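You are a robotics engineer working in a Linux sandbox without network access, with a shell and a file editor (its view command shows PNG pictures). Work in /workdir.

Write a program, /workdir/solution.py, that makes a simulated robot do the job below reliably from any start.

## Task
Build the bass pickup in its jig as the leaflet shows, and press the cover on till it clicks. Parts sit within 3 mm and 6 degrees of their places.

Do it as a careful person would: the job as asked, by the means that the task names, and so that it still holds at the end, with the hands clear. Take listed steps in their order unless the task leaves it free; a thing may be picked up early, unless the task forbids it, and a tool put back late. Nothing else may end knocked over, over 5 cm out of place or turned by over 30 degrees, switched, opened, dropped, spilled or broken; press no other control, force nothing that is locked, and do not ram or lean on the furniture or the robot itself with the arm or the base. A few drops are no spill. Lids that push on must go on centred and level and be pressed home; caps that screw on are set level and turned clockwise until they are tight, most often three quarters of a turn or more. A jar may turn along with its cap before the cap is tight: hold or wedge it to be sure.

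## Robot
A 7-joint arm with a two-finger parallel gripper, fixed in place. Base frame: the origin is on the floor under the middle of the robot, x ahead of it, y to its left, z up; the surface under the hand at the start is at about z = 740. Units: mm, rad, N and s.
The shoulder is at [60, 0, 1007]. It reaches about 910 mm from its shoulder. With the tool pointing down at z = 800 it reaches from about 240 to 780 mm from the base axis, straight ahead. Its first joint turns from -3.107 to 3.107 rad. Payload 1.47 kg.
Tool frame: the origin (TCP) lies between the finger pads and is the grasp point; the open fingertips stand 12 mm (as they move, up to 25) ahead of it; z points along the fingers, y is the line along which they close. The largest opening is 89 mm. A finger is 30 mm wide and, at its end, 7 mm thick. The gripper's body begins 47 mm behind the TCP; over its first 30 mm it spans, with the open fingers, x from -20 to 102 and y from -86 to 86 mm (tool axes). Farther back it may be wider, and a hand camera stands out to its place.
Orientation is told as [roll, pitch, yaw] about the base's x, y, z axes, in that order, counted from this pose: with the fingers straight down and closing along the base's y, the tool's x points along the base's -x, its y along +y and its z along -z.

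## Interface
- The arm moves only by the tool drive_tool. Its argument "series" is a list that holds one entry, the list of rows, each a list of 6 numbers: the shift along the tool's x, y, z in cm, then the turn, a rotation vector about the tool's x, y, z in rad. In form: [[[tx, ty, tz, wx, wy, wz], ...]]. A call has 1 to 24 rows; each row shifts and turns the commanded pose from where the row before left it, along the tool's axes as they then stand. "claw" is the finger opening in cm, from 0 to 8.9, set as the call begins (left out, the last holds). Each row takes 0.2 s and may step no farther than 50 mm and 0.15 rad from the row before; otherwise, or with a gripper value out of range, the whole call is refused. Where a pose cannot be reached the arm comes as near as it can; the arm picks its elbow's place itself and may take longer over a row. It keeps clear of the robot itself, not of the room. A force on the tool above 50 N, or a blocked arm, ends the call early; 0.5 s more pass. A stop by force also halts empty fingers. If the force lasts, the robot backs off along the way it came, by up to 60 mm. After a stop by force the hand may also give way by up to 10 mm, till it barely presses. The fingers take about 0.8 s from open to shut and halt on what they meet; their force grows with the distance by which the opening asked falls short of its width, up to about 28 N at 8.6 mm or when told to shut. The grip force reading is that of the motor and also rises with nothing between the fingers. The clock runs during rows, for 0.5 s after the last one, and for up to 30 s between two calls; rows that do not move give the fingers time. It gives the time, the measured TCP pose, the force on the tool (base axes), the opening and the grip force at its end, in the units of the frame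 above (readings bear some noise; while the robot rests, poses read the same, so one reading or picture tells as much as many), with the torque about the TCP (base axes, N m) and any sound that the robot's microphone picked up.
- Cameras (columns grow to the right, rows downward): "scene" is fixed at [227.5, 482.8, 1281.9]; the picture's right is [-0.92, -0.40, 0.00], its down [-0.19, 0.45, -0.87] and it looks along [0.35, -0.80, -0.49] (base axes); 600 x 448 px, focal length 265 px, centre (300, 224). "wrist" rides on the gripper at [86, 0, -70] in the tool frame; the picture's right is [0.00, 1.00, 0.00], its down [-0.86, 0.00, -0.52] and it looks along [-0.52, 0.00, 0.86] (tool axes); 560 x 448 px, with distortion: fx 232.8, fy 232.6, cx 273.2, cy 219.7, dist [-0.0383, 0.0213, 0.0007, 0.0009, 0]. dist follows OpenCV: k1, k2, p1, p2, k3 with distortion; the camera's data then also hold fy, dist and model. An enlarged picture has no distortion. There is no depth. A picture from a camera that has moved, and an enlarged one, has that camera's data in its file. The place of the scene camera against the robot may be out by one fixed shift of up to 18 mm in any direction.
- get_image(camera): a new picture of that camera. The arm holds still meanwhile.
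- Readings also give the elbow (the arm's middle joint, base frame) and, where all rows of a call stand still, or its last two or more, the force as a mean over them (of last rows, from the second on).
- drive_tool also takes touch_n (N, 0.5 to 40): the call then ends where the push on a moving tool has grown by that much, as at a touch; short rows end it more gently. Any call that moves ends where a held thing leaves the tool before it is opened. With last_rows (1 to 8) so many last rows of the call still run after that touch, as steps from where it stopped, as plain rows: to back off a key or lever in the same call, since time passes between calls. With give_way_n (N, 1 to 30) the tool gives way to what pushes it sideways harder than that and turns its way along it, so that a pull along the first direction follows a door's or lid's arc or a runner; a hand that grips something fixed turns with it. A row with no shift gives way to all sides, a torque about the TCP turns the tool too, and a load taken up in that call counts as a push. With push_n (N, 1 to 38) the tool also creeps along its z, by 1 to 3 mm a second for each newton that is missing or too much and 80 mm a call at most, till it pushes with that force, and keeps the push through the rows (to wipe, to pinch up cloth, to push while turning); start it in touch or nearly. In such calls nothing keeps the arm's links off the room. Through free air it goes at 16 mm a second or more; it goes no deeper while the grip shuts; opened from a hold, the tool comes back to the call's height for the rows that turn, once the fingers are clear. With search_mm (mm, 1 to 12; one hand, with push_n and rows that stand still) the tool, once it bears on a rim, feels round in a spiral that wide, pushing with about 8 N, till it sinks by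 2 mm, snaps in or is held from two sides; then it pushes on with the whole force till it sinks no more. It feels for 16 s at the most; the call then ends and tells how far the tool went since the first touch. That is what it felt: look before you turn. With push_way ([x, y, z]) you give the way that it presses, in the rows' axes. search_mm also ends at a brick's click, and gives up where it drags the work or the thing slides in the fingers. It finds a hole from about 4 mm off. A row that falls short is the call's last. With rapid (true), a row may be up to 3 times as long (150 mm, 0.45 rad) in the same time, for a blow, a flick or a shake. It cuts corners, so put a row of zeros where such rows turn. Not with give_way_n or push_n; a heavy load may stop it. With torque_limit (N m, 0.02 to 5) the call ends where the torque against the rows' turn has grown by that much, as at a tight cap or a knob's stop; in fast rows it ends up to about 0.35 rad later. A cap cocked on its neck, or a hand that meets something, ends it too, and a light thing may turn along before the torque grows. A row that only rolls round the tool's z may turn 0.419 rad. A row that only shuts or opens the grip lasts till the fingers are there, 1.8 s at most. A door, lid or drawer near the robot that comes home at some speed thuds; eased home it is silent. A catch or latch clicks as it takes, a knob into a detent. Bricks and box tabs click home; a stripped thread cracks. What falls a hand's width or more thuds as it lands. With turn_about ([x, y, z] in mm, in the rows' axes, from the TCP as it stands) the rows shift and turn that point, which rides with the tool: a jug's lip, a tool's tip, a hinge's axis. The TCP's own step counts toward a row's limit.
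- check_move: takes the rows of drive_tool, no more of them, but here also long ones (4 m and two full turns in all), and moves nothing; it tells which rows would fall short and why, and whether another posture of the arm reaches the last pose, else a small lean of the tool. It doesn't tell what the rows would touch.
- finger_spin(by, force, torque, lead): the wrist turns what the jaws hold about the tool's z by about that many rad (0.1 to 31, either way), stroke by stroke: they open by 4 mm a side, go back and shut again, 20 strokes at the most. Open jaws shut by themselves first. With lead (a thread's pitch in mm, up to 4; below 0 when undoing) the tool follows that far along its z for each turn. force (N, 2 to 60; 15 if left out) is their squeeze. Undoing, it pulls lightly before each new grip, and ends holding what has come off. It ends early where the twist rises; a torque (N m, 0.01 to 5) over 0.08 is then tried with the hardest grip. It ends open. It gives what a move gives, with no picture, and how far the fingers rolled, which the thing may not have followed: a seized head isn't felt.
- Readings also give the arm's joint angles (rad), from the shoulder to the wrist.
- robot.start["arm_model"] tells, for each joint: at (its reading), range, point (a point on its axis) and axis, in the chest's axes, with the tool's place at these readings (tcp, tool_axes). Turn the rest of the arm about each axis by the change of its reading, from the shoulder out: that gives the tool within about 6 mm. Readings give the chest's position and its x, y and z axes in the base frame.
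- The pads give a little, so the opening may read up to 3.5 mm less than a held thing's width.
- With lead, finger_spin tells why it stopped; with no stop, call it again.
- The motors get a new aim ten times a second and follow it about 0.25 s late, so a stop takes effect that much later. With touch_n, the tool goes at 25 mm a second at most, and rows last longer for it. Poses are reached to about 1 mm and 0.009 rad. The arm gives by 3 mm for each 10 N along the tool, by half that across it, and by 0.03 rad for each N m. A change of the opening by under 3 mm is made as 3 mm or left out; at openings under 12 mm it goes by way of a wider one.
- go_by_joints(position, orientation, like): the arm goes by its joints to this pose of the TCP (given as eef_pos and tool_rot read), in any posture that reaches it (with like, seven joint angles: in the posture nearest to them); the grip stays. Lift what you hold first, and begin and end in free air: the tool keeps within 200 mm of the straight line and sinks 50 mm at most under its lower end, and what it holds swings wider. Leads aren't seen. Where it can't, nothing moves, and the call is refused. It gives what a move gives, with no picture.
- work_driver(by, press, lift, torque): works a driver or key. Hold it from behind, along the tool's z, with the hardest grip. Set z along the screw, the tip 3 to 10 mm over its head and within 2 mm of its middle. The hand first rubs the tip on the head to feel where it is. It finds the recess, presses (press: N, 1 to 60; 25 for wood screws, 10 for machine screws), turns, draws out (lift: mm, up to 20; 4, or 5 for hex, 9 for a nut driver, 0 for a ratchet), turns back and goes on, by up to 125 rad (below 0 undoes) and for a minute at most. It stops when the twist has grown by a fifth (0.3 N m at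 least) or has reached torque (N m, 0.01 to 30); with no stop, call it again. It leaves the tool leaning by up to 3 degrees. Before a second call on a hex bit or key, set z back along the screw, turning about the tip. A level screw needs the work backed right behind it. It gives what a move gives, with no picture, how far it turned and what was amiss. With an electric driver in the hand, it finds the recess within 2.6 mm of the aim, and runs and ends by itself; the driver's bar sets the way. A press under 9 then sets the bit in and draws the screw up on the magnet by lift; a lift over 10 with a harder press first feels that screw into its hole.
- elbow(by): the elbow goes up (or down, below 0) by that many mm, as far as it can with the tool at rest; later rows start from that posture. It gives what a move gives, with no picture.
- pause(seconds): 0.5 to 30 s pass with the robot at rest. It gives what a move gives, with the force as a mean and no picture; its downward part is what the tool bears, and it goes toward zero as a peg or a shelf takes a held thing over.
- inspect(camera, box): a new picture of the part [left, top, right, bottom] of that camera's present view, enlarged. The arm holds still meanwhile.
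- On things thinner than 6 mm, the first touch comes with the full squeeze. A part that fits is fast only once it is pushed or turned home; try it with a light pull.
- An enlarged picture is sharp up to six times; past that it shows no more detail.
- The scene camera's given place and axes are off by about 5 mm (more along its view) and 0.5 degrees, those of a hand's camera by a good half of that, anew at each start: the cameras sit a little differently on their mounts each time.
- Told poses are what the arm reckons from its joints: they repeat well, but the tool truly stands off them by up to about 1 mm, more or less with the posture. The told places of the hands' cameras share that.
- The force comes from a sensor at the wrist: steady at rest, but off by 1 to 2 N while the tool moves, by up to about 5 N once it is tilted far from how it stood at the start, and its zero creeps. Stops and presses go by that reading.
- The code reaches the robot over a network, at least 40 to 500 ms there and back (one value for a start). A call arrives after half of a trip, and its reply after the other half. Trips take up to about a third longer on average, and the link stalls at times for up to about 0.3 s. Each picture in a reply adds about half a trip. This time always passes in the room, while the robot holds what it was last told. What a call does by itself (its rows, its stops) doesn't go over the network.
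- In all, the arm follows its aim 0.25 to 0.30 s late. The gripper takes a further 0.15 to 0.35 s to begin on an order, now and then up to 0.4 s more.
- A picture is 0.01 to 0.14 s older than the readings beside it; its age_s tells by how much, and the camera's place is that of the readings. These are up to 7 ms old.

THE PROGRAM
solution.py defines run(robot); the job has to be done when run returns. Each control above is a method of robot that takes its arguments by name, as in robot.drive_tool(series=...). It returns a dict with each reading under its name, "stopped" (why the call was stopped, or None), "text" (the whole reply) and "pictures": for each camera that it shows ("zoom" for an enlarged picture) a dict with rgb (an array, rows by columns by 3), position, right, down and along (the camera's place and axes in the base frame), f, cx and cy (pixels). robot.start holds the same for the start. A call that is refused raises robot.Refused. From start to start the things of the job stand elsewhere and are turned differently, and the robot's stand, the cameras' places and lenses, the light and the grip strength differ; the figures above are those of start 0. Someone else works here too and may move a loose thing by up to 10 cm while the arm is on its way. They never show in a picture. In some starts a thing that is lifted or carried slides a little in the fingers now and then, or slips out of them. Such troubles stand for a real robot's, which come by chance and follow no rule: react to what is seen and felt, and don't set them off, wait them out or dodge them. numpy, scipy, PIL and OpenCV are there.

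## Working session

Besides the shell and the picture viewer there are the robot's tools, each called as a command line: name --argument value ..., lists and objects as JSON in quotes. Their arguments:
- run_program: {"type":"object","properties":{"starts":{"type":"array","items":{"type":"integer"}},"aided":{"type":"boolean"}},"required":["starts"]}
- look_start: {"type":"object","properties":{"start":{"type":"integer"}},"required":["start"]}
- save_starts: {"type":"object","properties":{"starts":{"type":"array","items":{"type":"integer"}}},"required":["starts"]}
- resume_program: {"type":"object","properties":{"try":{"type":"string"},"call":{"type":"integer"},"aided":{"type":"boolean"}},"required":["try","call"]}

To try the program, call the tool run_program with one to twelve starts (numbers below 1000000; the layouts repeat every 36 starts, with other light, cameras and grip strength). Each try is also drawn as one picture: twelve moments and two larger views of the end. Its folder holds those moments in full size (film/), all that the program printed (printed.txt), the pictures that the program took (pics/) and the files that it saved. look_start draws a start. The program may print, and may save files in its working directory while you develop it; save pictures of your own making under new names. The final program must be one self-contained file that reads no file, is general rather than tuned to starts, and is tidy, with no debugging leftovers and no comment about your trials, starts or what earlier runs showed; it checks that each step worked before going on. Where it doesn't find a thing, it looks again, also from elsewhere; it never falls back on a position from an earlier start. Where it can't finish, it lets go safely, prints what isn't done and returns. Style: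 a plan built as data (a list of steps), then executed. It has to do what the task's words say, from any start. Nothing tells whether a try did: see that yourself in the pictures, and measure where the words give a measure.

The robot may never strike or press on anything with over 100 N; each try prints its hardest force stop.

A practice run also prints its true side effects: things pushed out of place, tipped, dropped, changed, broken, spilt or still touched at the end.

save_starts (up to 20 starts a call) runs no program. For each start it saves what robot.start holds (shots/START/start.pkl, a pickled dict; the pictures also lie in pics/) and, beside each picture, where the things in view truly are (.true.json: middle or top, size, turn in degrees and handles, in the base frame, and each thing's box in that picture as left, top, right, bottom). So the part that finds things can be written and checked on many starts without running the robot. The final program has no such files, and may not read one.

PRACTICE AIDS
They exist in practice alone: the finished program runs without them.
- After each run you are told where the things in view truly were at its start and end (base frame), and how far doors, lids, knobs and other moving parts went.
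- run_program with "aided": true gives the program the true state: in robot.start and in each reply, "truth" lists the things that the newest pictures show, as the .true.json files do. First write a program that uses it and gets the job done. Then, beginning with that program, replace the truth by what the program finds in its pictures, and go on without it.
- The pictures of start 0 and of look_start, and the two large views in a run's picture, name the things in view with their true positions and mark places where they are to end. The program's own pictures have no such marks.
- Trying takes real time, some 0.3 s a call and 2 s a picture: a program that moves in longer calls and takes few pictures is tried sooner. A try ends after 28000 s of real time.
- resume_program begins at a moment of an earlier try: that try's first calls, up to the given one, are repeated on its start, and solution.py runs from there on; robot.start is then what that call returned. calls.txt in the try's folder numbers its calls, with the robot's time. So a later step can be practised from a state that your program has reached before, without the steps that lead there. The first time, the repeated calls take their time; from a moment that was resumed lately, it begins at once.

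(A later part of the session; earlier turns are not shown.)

```bash
cd /workdir && ls . src dev runs | head -100 && cat src/10_frames.py src/20_shapes.py
```

```text
.:
__pycache__
dev
layouts.py
mont.py
old
pics
runs
shots
solution.py
src
start0
tmp

dev:
build.sh
collect.py
hand0.py
hooks.py
mech1.py
probe1.py
sub.py
survey0.py
tools.py
view.py

runs:
003_start0
004_start0
005_start0
006_start0
006_start8
007_start0
008_start12
008_start19
008_start4
009_start6
010_start6
011_start6
012_start6
012_start8
013_start6
014_start10
014_start12
014_start19
014_start21
014_start24
014_start25
014_start26
014_start29
014_start31
014_start34
014_start35
014_start9

src:
10_frames.py
20_shapes.py
30_vision.py
35_finding.py
40_hand.py
50_calibration.py
55_survey.py
"""Builds the bass pickup in its jig, step by step as the leaflet shows.

Lengths are in mm, angles in rad, forces in N. A pose is a 4 x 4 matrix.
Every thing has its origin in the middle of its underside, with x along its length.
"""
import itertools
from dataclasses import dataclass, field

import cv2
import numpy as np
from scipy import ndimage
from scipy.optimize import least_squares
from scipy.spatial.transform import Rotation

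UP = np.array([0.0, 0.0, 1.0])
FINGERS_DOWN = np.diag([-1.0, 1.0, -1.0, 1.0])
SHOULDER = np.array([60.0, 0.0, 1007.0])
BENCH = 740.0


class Trouble(Exception):
    """Something did not go as planned; the step may be tried again."""


# ---------------------------------------------------------------- poses

def frame(place=(0, 0, 0), turn=(0, 0, 0)):
    pose = np.eye(4)
    pose[:3, :3] = cv2.Rodrigues(np.array(turn, float))[0]
    pose[:3, 3] = place
    return pose


def inverse(pose):
    return np.linalg.inv(pose)


def apply(pose, points):
    return np.asarray(points, float) @ pose[:3, :3].T + pose[:3, 3]


def turn_of(pose):
    return Rotation.from_matrix(pose[:3, :3]).as_rotvec()


def shifted(pose, by):
    return frame(by) @ pose


def unit(vectors):
    return vectors / np.maximum(np.linalg.norm(vectors, axis=-1, keepdims=True), 1e-9)


def turn_between(a, b):
    """The shortest rotation vector that takes direction a to direction b."""
    axis = np.cross(a, b)
    return unit(axis) * np.arctan2(np.linalg.norm(axis), np.dot(a, b))


def heading(pose):
    return np.arctan2(pose[1, 0], pose[0, 0])


def tilt(pose):
    """How far the pose's z axis is from upright, either end up."""
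    return np.arccos(min(1.0, abs(pose[2, 2])))


def tool_pose(place, yaw, lean=(0, 0, 0)):
    return frame(place, lean) @ frame(turn=yaw * UP) @ FINGERS_DOWN


def yaw_and_lean(tool):
    lean = turn_between(-UP, tool[:3, 2])
    return heading(frame(turn=-lean) @ tool @ FINGERS_DOWN), lean


def bearing(place):
    return np.arctan2(place[1] - SHOULDER[1], place[0] - SHOULDER[0])


def twist(tool):
    """The tool's yaw against the arm's bearing. The last joint cannot pass twist 0."""
    return (yaw_and_lean(tool)[0] - bearing(tool[:3, 3])) % (2 * np.pi)


def in_reach(tool):
    """Whether the arm takes this pose with some room to spare in stretch and twist."""
    to_flange = apply(tool, (0, 0, -247)) - SHOULDER
    along = to_flange @ tool[:3, 2]
    across = np.sqrt(to_flange @ to_flange - along ** 2)
    return 200 < np.hypot(across - 76, along) < 638 and abs(twist(tool) - np.pi) < np.pi - 0.4


# ---------------------------------------------------------------- shapes

PITCH = 19.0                                # between the poles of one row
ROW = 11.75                                 # from the pickup's middle to either row
PIN = 39.5                                  # from the pickup's middle to the pins
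HOLES = PITCH * np.array([-1.5, -0.5, 0.5, 1.5])
PLATE_TOP, RECESS_FLOOR, COLLAR_TOP, PIN_TOP = 4.0, 2.0, 10.0, 21.5
JIG_FLOOR, FENCE_TOP = 16.0, 19.0


@dataclass(eq=False)
class Shape:
    size: tuple                 # length, width and height of the body
    colour: str
    edges: np.ndarray           # rows of: point, tangent, the normals of the two faces that meet
    face: list                  # x, y of points on top that show the colour
    extras: list = field(default_factory=list)      # boxes (low, high) that stand out of the body
    round: bool = False

    def __post_init__(self):
        length, width, height = self.size
        self.middle = np.array([0, 0, height / 2])
        self.face = np.array([(x, y, height) for x, y in self.face], float)
        self.boxes = [((-length / 2, -width / 2, 0), (length / 2, width / 2, height)), *self.extras]
        self.skin = np.vstack([box_skin(*box) for box in self.boxes])
        if self.round:
            radius = np.hypot(*self.skin[:, :2].T)
            self.skin[:, :2] *= np.minimum(1, width / 2 / np.maximum(radius, 1e-6))[:, None]


def box_skin(low, high, spacing=2.5):
    """Points all over the surface of a box."""
    ticks = [np.linspace(a, b, int((b - a) / spacing) + 2) for a, b in zip(low, high)]
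    points = np.stack(np.meshgrid(*ticks), -1).reshape(-1, 3)
    return points[(np.isclose(points, low) | np.isclose(points, high)).any(1)]


def straight(a, b, normal):
    """A piece of a plane contour, as rows of x, y and the outward normal."""
    count = max(3, int(np.linalg.norm(np.subtract(b, a)) / 3))
    share = (np.arange(count)[:, None] + 0.5) / count
    return np.hstack([np.multiply(a, 1 - share) + np.multiply(b, share), np.tile(normal, (count, 1))])


def arc(x, y, radius, count, start=0.0, span=2 * np.pi):
    angles = start + span * (np.arange(count) + 0.5) / count
    normals = np.column_stack([np.cos(angles), np.sin(angles)])
    return np.hstack([(x, y) + radius * normals, normals])


def four_fold(*quarter):
    """A contour's first quarter with its three mirror images."""
    return np.vstack([np.vstack(quarter) * (sx, sy, sx, sy) for sx in (1, -1) for sy in (1, -1)])


def oblong(a, b, corner=0.0):
    pieces = [straight((0, b), (a - corner, b), (0, 1))]
    if corner < b:
        pieces.append(straight((a, 0), (a, b - corner), (1, 0)))
    if corner:
        pieces.append(arc(a - corner, b - corner, corner, int(corner * 0.7), span=np.pi / 2))
    return four_fold(*pieces)


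def rim(contour, z, face=1.0, slope=0.0):
    """A contour as an edge at height z, between its wall and a face that looks up (1), down (-1)
    or is not to be told from the ground behind it (0). A slope makes that face a chamfer."""
    x, y, nx, ny = contour.T
    zero = np.zeros_like(x)
    other = unit(np.column_stack([slope * nx, slope * ny, zero + face]))
    return np.column_stack([x, y, zero + z, -ny, nx, zero, nx, ny, zero, other])


def prism(contour, top, bottom=0.0):
    return np.vstack([rim(contour, top), rim(contour, bottom, -1)])


def step(contour, *heights):
    """The edges of a low wall, which show only where the wall faces the camera."""
    return np.vstack([rim(contour, z, 0) for z in heights])


def pole_edges(radius, length, chamfer):
    flank = [(0, side * radius, z, 0, 0, 1, 1, 0, 0, 1, 0, 0)
             for side in (1, -1) for z in np.linspace(2, length - 2, 16)]
    end, shoulder = arc(0, 0, radius - chamfer, 24), arc(0, 0, radius, 24)
    ends = np.vstack([rim(end, length), rim(end, 0, -1)])
    ends[:, 6:9] = 0
    return np.vstack([flank, ends, rim(shoulder, length - chamfer, 1, 1), rim(shoulder, chamfer, -1, 1)])


def grid(xs, ys):
    return list(itertools.product(xs, ys))


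INWARD = (1, 1, -1, -1)
SHAPES = {
    "jig": Shape(
        (149, 83, JIG_FLOOR), "grey",
        np.vstack([
            rim(oblong(74.3, 41.3), JIG_FLOOR - 0.2),
            rim(four_fold(arc(66.2, 28, 4.2, 12)), JIG_FLOOR + 0.2),
            step(four_fold(straight((50.5, 0), (50.5, 26), (-1, 0)), straight((56, 0), (56, 27), (1, 0)),
                           straight((21, 27.5), (49, 27.5), (0, -1)), straight((21, 33), (50, 33), (0, 1)),
                           straight((20, 28), (20, 32.5), (-1, 0))), JIG_FLOOR, FENCE_TOP)]),
        grid((-68, -40, -15, 15, 40, 68), (-37, -15, 15, 37)),
        [((20, -33, JIG_FLOOR), (56, 33, FENCE_TOP)), ((-56, -33, JIG_FLOOR), (-20, 33, FENCE_TOP))]),
    "plate": Shape(
        (100, 54, PLATE_TOP), "red",
        np.vstack([
            prism(oblong(50, 27, 5.2), PLATE_TOP),
            step(oblong(36.5, 6.5) * INWARD, PLATE_TOP, RECESS_FLOOR),
            rim(four_fold(arc(PIN, ROW, 3.2, 16)), COLLAR_TOP),
            rim(four_fold(arc(PIN, ROW, 0.6, 6)), PIN_TOP)]),
        grid((-40, -20, 0, 20, 40), (-21, 21)),
        [((x - 2, y - 2, PLATE_TOP), (x + 2, y + 2, PIN_TOP)) for x, y in grid((-PIN, PIN), (-ROW, ROW))]),
    "magnet": Shape((72, 12, 8), "grey", prism(oblong(35.9, 5.9), 7.9), grid(range(-32, 33, 8), (-2, 2))),
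    "coil": Shape(
        (90.5, 22.5, 13), "grey",
        np.vstack([prism(oblong(45.25, 11.25, 11.25), 13),
                   *(rim(arc(x, 0, 5.15, 16), 13) for x in HOLES),
                   *(rim(arc(x, 0, 2.1, 10), 13) for x in (-PIN, PIN))]),
        grid((-36, -19, 0, 19, 36), (-6, 6))),
    "cover": Shape(
        (98.5, 52.5, 22), "grey",
        np.vstack([prism(oblong(49.25, 26.25, 6.25), 22),
                   *(rim(arc(x, y, 5.6, 16), 22) for x, y in grid(HOLES, (-ROW, ROW)))]),
        grid((-42, -19, 0, 19, 42), (-21, 0, 21))),
    "pole": Shape((9.5, 9.5, 22.7), "grey", pole_edges(4.75, 22.7, 1.0), grid((-1.5, 1.5), (-1.5, 1.5)), round=True),
    "stand": Shape((152, 84, 17), "wood", prism(oblong(75.7, 41.7), 16.8), grid(range(-70, 71, 35), (-36, 0, 36))),
    "rest": Shape((80, 28, 10), "wood", prism(oblong(39.7, 13.7), 9.8), grid(range(-35, 36, 14), (-9, 9))),
}


@dataclass(eq=False)
class Thing:
    kind: str
    pose: np.ndarray
    placed: bool = False

    @property
    def shape(self):
        return SHAPES[self.kind]

    @property
    def centre(self):
        return apply(self.pose, self.shape.middle)

    def skin(self):
        return apply(self.pose, self.shape.skin)

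    def boxes(self):
        return [(self.pose, *box) for box in self.shape.boxes]


def box_distance(points, boxes):
    """From each point to the nearest of the boxes (pose, low, high); below 0 inside."""
    nearest = np.full(len(points), np.inf)
    for pose, low, high in boxes:
        local = (points - pose[:3, 3]) @ pose[:3, :3]
        beyond = np.maximum(low - local, local - high)
        distance = np.linalg.norm(np.maximum(beyond, 0), axis=1) + np.minimum(beyond.max(1), 0)
        nearest = np.minimum(nearest, distance)
    return nearest


def fingertip(opening):
    """How far the fingertips stand ahead of the TCP. The fingers swing on 55 mm links."""
    return np.sqrt(55.0 ** 2 - (opening / 2 - 9.0) ** 2) - 29.9


def finger_boxes(tool, opening, shut=None):
    """Both fingers, with all the room that they sweep between the two openings."""
    shut = opening if shut is None else shut
    tip, inner, outer = max(fingertip(opening), fingertip(shut)), shut / 2, opening / 2
    boxes = []
    for mirror in (tool, tool @ frame(turn=np.pi * UP)):
        boxes += [(mirror, (-15, inner, -60), (15, outer + 7, tip)),
                  (mirror, (-9, inner + 2, -60), (9, outer + 14, tip - 17)),
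                  (mirror, (-18, inner + 2, -60), (18, outer + 27, tip - 45))]
    return boxes


def body_boxes(tool):
    """The gripper's body, its camera and the wrist."""
    return [(tool, (-22, -72, -80), (22, 72, -45)),
            (tool, (-40, -60, -160), (40, 60, -75)),
            (tool, (20, -25, -110), (106, 25, -56)),
            (tool, (-55, -55, -300), (55, 55, -150))]
```

```bash
cd /workdir && cat src/30_vision.py src/35_finding.py
```

```text
# ---------------------------------------------------------------- pictures

DIRECTIONS = 12
LEVEL = (20, 20, 0.3, 0.002, 0.002, 0.3)        # how far a fit may shift and turn a thing
ANYHOW = (10, 10, 10, 0.2, 0.2, 0.2)


def camera_pose(picture):
    axes = np.column_stack([picture["right"], picture["down"], picture["along"]])
    return frame(picture["position"], Rotation.from_matrix(axes).as_rotvec())


@dataclass
class Camera:
    """What is known of the hand camera."""
    mount: np.ndarray                   # its pose in the tool frame
    bench_tint: np.ndarray = None       # the bench's colour as it sees it


class View:
    """An enlarged picture of the hand camera, with the pose of the tool that took it."""

    def __init__(self, picture, tool, opening, camera):
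        self.rgb, self.tool, self.camera = picture["rgb"], tool, camera
        self.focus, self.axis = picture["f"], np.array([picture["cx"], picture["cy"]])
        self.limit = np.array(self.rgb.shape[1::-1]) - 1
        self.fingers = finger_boxes(tool, opening)
        self.smooth = cv2.GaussianBlur(self.rgb.astype(np.float32), (0, 0), 0.8)
        grain = np.median(np.linalg.norm(self.smooth[2:] - self.smooth[:-2], axis=2)) / 2
        self.faint = max(1.0, 2.5 * grain)      # grey levels per pixel that still count as an edge
        self.maps = {}

    @property
    def pose(self):
        return self.tool @ self.camera.mount

    @property
    def eye(self):
        return self.pose[:3, 3]

    def project(self, points):
        pose = self.pose
        local = (points - pose[:3, 3]) @ pose[:3, :3]
        return self.axis + self.focus * local[..., :2] / np.maximum(local[..., 2:], 1.0)

    def rays(self, pixels):
        local = np.concatenate([(pixels - self.axis) / self.focus, np.ones_like(pixels[..., :1])], -1)
        return unit(local @ self.pose[:3, :3].T)

    def at_height(self, pixels, z):
        rays = self.rays(pixels)
        return self.eye + rays * (z - self.eye[2]) / rays[..., 2:]

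    def inside(self, pixels, margin=0):
        return ((pixels >= margin) & (pixels <= self.limit - margin)).all(-1)

    def sample(self, image, pixels, *layer):
        u, v = np.moveaxis(np.clip(np.rint(pixels), 0, self.limit).astype(int), -1, 0)
        return image[(*layer, v, u)]

    def scale(self, place):
        """Pixels per mm at that place."""
        return self.focus / np.linalg.norm(place - self.eye)

    def hidden(self, points, boxes):
        """Which points lie behind one of the boxes."""
        hidden = np.zeros(points.shape[:-1], bool)
        for pose, low, high in boxes:
            eye = (self.eye - pose[:3, 3]) @ pose[:3, :3]
            way = (points - self.eye) @ pose[:3, :3] + 1e-9
            a, b = (low - eye) / way, (high - eye) / way
            enter, leave = np.minimum(a, b).max(-1), np.maximum(a, b).min(-1)
            hidden |= (enter < leave) & (leave > 0) & (enter < 0.992)
        return hidden

    def tint(self):
        """Log red and log blue over green, which shade hardly changes."""
        log = np.log(cv2.GaussianBlur(self.smooth, (0, 0), 1.0) + 8)
        return log[..., ::2] - log[..., 1:2]

    def mask(self, colour):
        if colour not in self.maps:
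            red, blue = np.moveaxis(self.tint() - self.camera.bench_tint, -1, 0)
            wood = (red > 0.16) & (blue < -0.13) & (red < 0.3 - 0.8 * blue)
            plate = (red > 0.45) & ~wood
            grey = (red + 0.6 * blue > 0.085) & ~wood & ~plate
            other = wood | plate | grey
            self.maps.update(wood=wood, red=plate, grey=grey, other=other, bench=~other)
        return self.maps[colour]

    def edge_map(self, reach):
        """For each direction, how plain an edge across it lies within reach pixels."""
        if reach not in self.maps:
            gx, gy = (cv2.Sobel(self.smooth, -1, *order, scale=1 / 8) for order in ((1, 0), (0, 1)))
            xx, xy, yy = (cv2.GaussianBlur((a * b).sum(2), (0, 0), 0.8) for a, b in ((gx, gx), (gx, gy), (gy, gy)))
            strength = np.sqrt(np.hypot(xx - yy, 2 * xy))
            plain = np.clip((strength - 0.5 * self.faint) / (strength + 1.5 * self.faint), 0, 1)
            plain *= (strength / np.maximum(cv2.dilate(strength, np.ones((3, 3))), 1e-6)) ** 2
            doubled = np.arctan2(2 * xy, xx - yy)
            disc = cv2.getStructuringElement(cv2.MORPH_ELLIPSE, (2 * reach + 1,) * 2)
            layers = []
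            for angle in np.arange(DIRECTIONS) * 2 * np.pi / DIRECTIONS:
                layer = cv2.dilate(plain * np.maximum(np.cos(doubled - angle), 0) ** 3, disc)
                layers.append(np.uint8(255 * cv2.GaussianBlur(layer, (0, 0), 0.3 + reach / 2)))
            self.maps[reach] = np.array(layers)
        return self.maps[reach]

    def outline(self, shape, poses, thin=1):
        """The shape's edge points at these poses: places, pixels, normals in the picture, and which face the camera."""
        edges, axes, origins = shape.edges[::thin], poses[:, :3, :3], poses[:, None, :3, 3]
        if shape.round:
            side = unit(np.cross(axes[..., 2], self.eye - origins[:, 0]))
            axes = np.stack([np.cross(side, axes[..., 2]), side, axes[..., 2]], -1)
        points, tangents, wall, face = (edges[:, i:i + 3] @ axes.transpose(0, 2, 1) for i in (0, 3, 6, 9))
        points = points + origins
        pixels = self.project(points)
        along = unit(self.project(points + 0.1 * tangents) - pixels)
        to_eye = unit(self.eye - points)
        facing = np.maximum((wall * to_eye).sum(-1), (face * to_eye).sum(-1)) > 0.12
        return points, pixels, along[..., ::-1] * (-1, 1), facing & self.inside(pixels, 4)

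    def nearest_edges(self, pixels, normals, spread):
        """For each pixel, the way along its normal to the likeliest edge, and how plain that is."""
        steps = np.arange(-int(2.5 * spread) - 2, int(2.5 * spread) + 2.1, 0.5)
        across = pixels[:, None] + steps[:, None] * normals[:, None]
        along = normals[:, None, ::-1] * (-1, 1)
        colours = sum(cv2.remap(self.smooth, np.float32(across + k * along), None, cv2.INTER_LINEAR,
                                borderMode=cv2.BORDER_REPLICATE) for k in (-1.5, 0, 1.5)) / 3
        slope = np.linalg.norm(colours[:, 4:] - colours[:, :-4], axis=2) / 2
        before, here, after = slope[:, :-2], slope[:, 1:-1], slope[:, 2:]
        plain = np.clip((here - 0.5 * self.faint) / (here + 1.5 * self.faint), 0, 1) * (here >= before) * (here > after)
        rows, best = np.arange(len(pixels)), (plain * np.exp(-0.5 * (steps[3:-3] / spread) ** 2)).argmax(1)
        before, here, after = before[rows, best], here[rows, best], after[rows, best]
        between = np.clip(0.25 * (before - after) / np.minimum(before - 2 * here + after, -1e-6), -0.5, 0.5)
        return steps[3:-3][best] + between, plain[rows, best]


def rate(shape, poses, view, tolerance, boxes=()):
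    """For many poses at once, how much of the shape's outline has an edge within the tolerance (mm)."""
    edges = view.edge_map(max(1, round(tolerance * view.scale(poses[0, :3, 3]))))
    found, sought = [], []
    for first in range(0, len(poses), 4000):
        points, pixels, normals, shown = view.outline(shape, poses[first:first + 4000], max(1, len(shape.edges) // 70))
        shown &= ~view.hidden(points, boxes)
        direction = np.rint(np.arctan2(normals[..., 1], normals[..., 0]) / np.pi * DIRECTIONS).astype(int)
        found.extend((view.sample(edges, pixels, direction % DIRECTIONS) * shown).sum(1) / 255)
        sought.extend(shown.sum(1))
    return found / np.maximum(sought, max(1, 0.6 * max(sought)))


def fit(shape, pose, view, slack, search=1.5, boxes=(), axes=None):
    """Draws the shape onto the edges within about search mm. The slack tells how far it is likely to
    shift along and turn about the axes. Gives the pose and the share of the outline that was found."""
    axes = np.eye(3) if axes is None else axes[:3, :3]
    stiffness = np.diag(1 / np.square(slack))
    start, centre, change = pose, apply(pose, shape.middle), np.zeros(6)
    scale = view.scale(centre)
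    for spread in search * 0.65 ** np.arange(9):
        points, pixels, normals, shown = (a[0] for a in view.outline(shape, pose[None]))
        shown &= ~view.hidden(points, [*view.fingers, *boxes])
        if shown.sum() < 8:
            return start, 0.0
        points, pixels, normals = points[shown], pixels[shown], normals[shown]
        width = max(1.2, spread * scale)
        ways, plain = view.nearest_edges(pixels, normals, width)
        weights = plain / (1 + (1.5 * ways / width) ** 2) ** 2 / width
        by_shift = np.column_stack([((view.project(points + 0.01 * a) - pixels) * normals).sum(1) * 100 for a in axes.T])
        slopes = np.hstack([by_shift, np.cross((points - apply(pose, shape.middle)) @ axes, by_shift)])
        change += np.linalg.solve(stiffness + slopes.T @ (slopes * weights[:, None]), slopes.T @ (ways * weights) - stiffness @ change)
        pose = frame(centre + axes @ change[:3], axes @ change[3:]) @ frame(-centre) @ start
    found = np.clip(3 * plain - 0.5, 0, 1) * np.exp(-0.5 * (ways / max(1.0, 0.2 * scale)) ** 2)
    return pose, found.sum() / max(len(points), 0.25 * len(shape.edges))


def variations(pose, about, **ranges):
    """The pose, shifted along (x, y, z) and turned about (rx, ry, rz) the axes of another in every combination."""
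    steps = np.array(list(itertools.product(*(ranges.get(k, [0.0]) for k in ("x", "y", "z", "rx", "ry", "rz")))))
    moves = np.tile(np.eye(4), (len(steps), 1, 1))
    moves[:, :3, 3], moves[:, :3, :3] = steps[:, :3], Rotation.from_rotvec(steps[:, 3:]).as_matrix()
    return about @ moves @ inverse(about) @ pose


def span(limit, spacing):
    return spacing * np.arange(-round(limit / spacing), round(limit / spacing) + 1)


def best_fit(shape, poses, view, slack, tolerance, boxes=(), axes=None, tries=3):
    """Rates the poses, fits the best few that differ, and gives the best of those fits."""
    rating = rate(shape, poses, view, tolerance, boxes)
    ends = np.array([[-shape.size[0] / 2, 0, 0, 1], [shape.size[0] / 2, 0, 0, 1], [0, 0, shape.size[2], 1]])
    marks = (poses @ (ends * (not shape.round, 1, 1, 1)).T).reshape(len(poses), -1)
    fits = []
    for _ in range(min(tries, len(poses))):
        best = rating.argmax()
        fits.append(fit(shape, poses[best], view, slack, tolerance, boxes, axes))
        rating[np.abs(marks - marks[best]).max(1) < 2 * tolerance] = -1
    return max(fits, key=lambda f: f[1])


# ---------------------------------------------------------------- finding things

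CELL = 2.0
CELLS = np.stack(np.meshgrid(np.arange(220, 960, CELL), np.arange(-540, 540, CELL), indexing="ij"), -1)
SURE, LIKELY = 0.72, 0.55       # shares of the outline


def resting(shape, places, turns, lift=0.0):
    """Poses for each of the turns about the shape's middle, over each of the places, just touching the bench."""
    axes = turns.as_matrix().reshape(-1, 3, 3)
    origins = -axes @ shape.middle
    origins[:, 2] = BENCH + lift - (axes[:, 2] @ shape.skin[::3].T).min(1)
    poses = np.tile(np.eye(4), (len(places), len(axes), 1, 1))
    poses[..., :3, :3], poses[..., :3, 3] = axes, origins
    poses[..., :2, 3] += np.array(places)[:, None]
    return poses.reshape(-1, 4, 4)


def turns(rolls=(0,), pitches=(0,), yaws=(0,)):
    return Rotation.from_euler("xyz", list(itertools.product(rolls, pitches, yaws)))


def around(place, reach, spacing):
    return np.array(grid(span(reach, spacing), span(reach, spacing))) + place[:2]


def best_views(thing, views, count=2):
    """The nearest of the views that show most of the thing."""
    skin = thing.skin()[::5]
    shares = [view.inside(view.project(skin), 4).mean() for view in views]
    order = sorted(range(len(views)), key=lambda i: 0.2 / views[i].scale(thing.centre) - shares[i])
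    return [views[i] for i in order[:count] if shares[i] > 0.3]


def locate_level(thing, view, boxes=(), reach=4.0):
    """Fits a thing that stands level near its present pose."""
    spacing = max(1.0, reach / 4)
    guesses = variations(thing.pose, thing.pose, x=span(reach, spacing), y=span(reach, spacing),
                         rz=span(0 if thing.shape.round else 0.08, 0.027))
    return best_fit(thing.shape, guesses, view, LEVEL, spacing + 0.3, boxes, tries=2)


def locate_anyhow(thing, view, boxes=(), lifts=(0.0,)):
    """Fits a thing that may lean on something or lie on its side."""
    shape, yaws = thing.shape, heading(thing.pose) + span(0.1, 0.05)
    if shape.round:
        places, tolerance = around(thing.centre, 10, 2), 1.5
        ways = [turns(), turns((0,), (0.25, 0.5, 0.75, 1.0, 1.3), span(3.0, 0.33)), turns((0,), (np.pi / 2,), span(1.5, 0.17))]
    else:
        places, tolerance = around(thing.centre, 9, 3), 2.5
        ways = [turns(span(0.3, 0.1), span(0.28, 0.07), yaws), turns((np.pi / 2, -np.pi / 2), (0,), yaws)]
    guesses = (np.vstack([resting(shape, places, way, lift) for lift in lifts]) for way in ways)
    return max((best_fit(shape, poses, view, ANYHOW, tolerance, boxes) for poses in guesses), key=lambda f: f[1])


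class Ground:
    """The bench as seen from above, put together from several views."""

    def __init__(self, views):
        self.views, self.known = views, []
        self.open = [np.ones(view.rgb.shape[:2], np.uint8) for view in views]     # pixels that no known thing covers
        self.unseen = self.shows(10, "bench", "other").sum(0) < 0.9

    def add(self, thing):
        self.known.append(thing)
        for view, pixels in zip(self.views, self.open):
            for pose, low, high in thing.boxes():
                corners = list(itertools.product(*zip(np.subtract(low, 2), np.add(high, (2, 2, 1)))))
                cv2.fillConvexPoly(pixels, cv2.convexHull(np.int32(np.rint(view.project(apply(pose, corners))))), 0)

    def boxes(self):
        return [box for thing in self.known for box in thing.boxes()]

    def shows(self, height, *colours):
        """For each colour and cell, the share of the views that show it at that height over the bench."""
        counts, seen = np.zeros((len(colours), *CELLS.shape[:2]), np.float32), 0
        corners = np.array(grid((0, 50), (0, 50)))
        for view, pixels in zip(self.views, self.open):
            places = np.column_stack([CELLS[0, 0] + CELL * corners[:, ::-1], np.full(4, BENCH + height)])
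            local = apply(inverse(view.pose), places)
            warp = cv2.getPerspectiveTransform(np.float32(corners), np.float32(view.axis + view.focus * local[:, :2] / local[:, 2:]))
            layers = [cv2.warpPerspective(np.float32(layer), warp, CELLS.shape[1::-1], flags=cv2.WARP_INVERSE_MAP | cv2.INTER_LINEAR)
                      for layer in (pixels, *(pixels * view.mask(colour) for colour in colours))]
            seen, counts = seen + layers[0], counts + layers[1:]
        return counts / np.maximum(seen, 0.9)

    def guesses(self, kind, count):
        """Level poses where the kind's colour has about its outline, the best first."""
        shape = SHAPES[kind]
        half = np.array(shape.size[:2]) / 2
        inner, outer = self.shows(shape.size[2], shape.colour, "other") ** 2
        ticks = span(np.hypot(*half) + 7, CELL)
        offsets = np.stack(np.meshgrid(ticks, ticks, indexing="ij"), -1)
        yaws, scores = [0.0] if shape.round else np.arange(0, np.pi, 0.1), []
        for yaw in yaws:
            local = offsets @ frame(turn=yaw * UP)[:2, :2]
            beyond = np.linalg.norm(local, axis=2) - half[0] if shape.round else (np.abs(local) - half).max(2)
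            body, ring = np.float32(beyond < -1), np.float32(abs(beyond - 4.5) < 2.5)
            scores.append(cv2.filter2D(inner, -1, body / body.sum()) - 0.8 * cv2.filter2D(outer + self.unseen, -1, ring / ring.sum()))
        score, way = np.max(scores, 0), np.argmax(scores, 0)
        for _ in range(count):
            best = np.unravel_index(score.argmax(), score.shape)
            if score[best] < 0.3:
                return
            self.score = score[best]
            yield Thing(kind, frame((*CELLS[best], BENCH), yaws[way[best]] * UP))
            score[np.linalg.norm(CELLS - CELLS[best], axis=2) < max(half[1], 8)] = 0

    def find(self, kind, count, reach=4.0):
        """Adds up to that many things of the kind."""
        doubtful, found = [], []
        for thing in self.guesses(kind, count + 5) if count else ():
            views = best_views(thing, self.views)
            if not views or box_distance(thing.centre[None], [box for t in found for box in t.boxes()])[0] < 3:
                continue
            thing.pose, share = max((locate_level(thing, view, self.boxes(), reach) for view in views), key=lambda f: f[1])
            note(f"guess {self.score:.2f}", views[0], [thing], share)
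            if share < SURE:
                doubtful.append((share, thing, views[0]))
                continue
            found.append(thing)
            self.add(thing)
            if len(found) == count:
                return found
        for _, thing, view in sorted(doubtful, key=lambda d: -d[0])[:count - len(found) + 1]:
            if len(found) < count and not thing.shape.round:
                thing.pose, share = locate_anyhow(thing, view, self.boxes())
                note("anyhow", view, [thing], share)
                if share > LIKELY:
                    found.append(thing)
                    self.add(thing)
        return found

    def remainder(self):
        """The cells that show something unknown, and those that show bare bench."""
        other = np.maximum(*(self.shows(height, "other")[0] for height in (6, 18)))
        return ndimage.binary_opening(other > 0.6, np.ones((2, 2))), self.shows(0, "bench")[0] > 0.5
```

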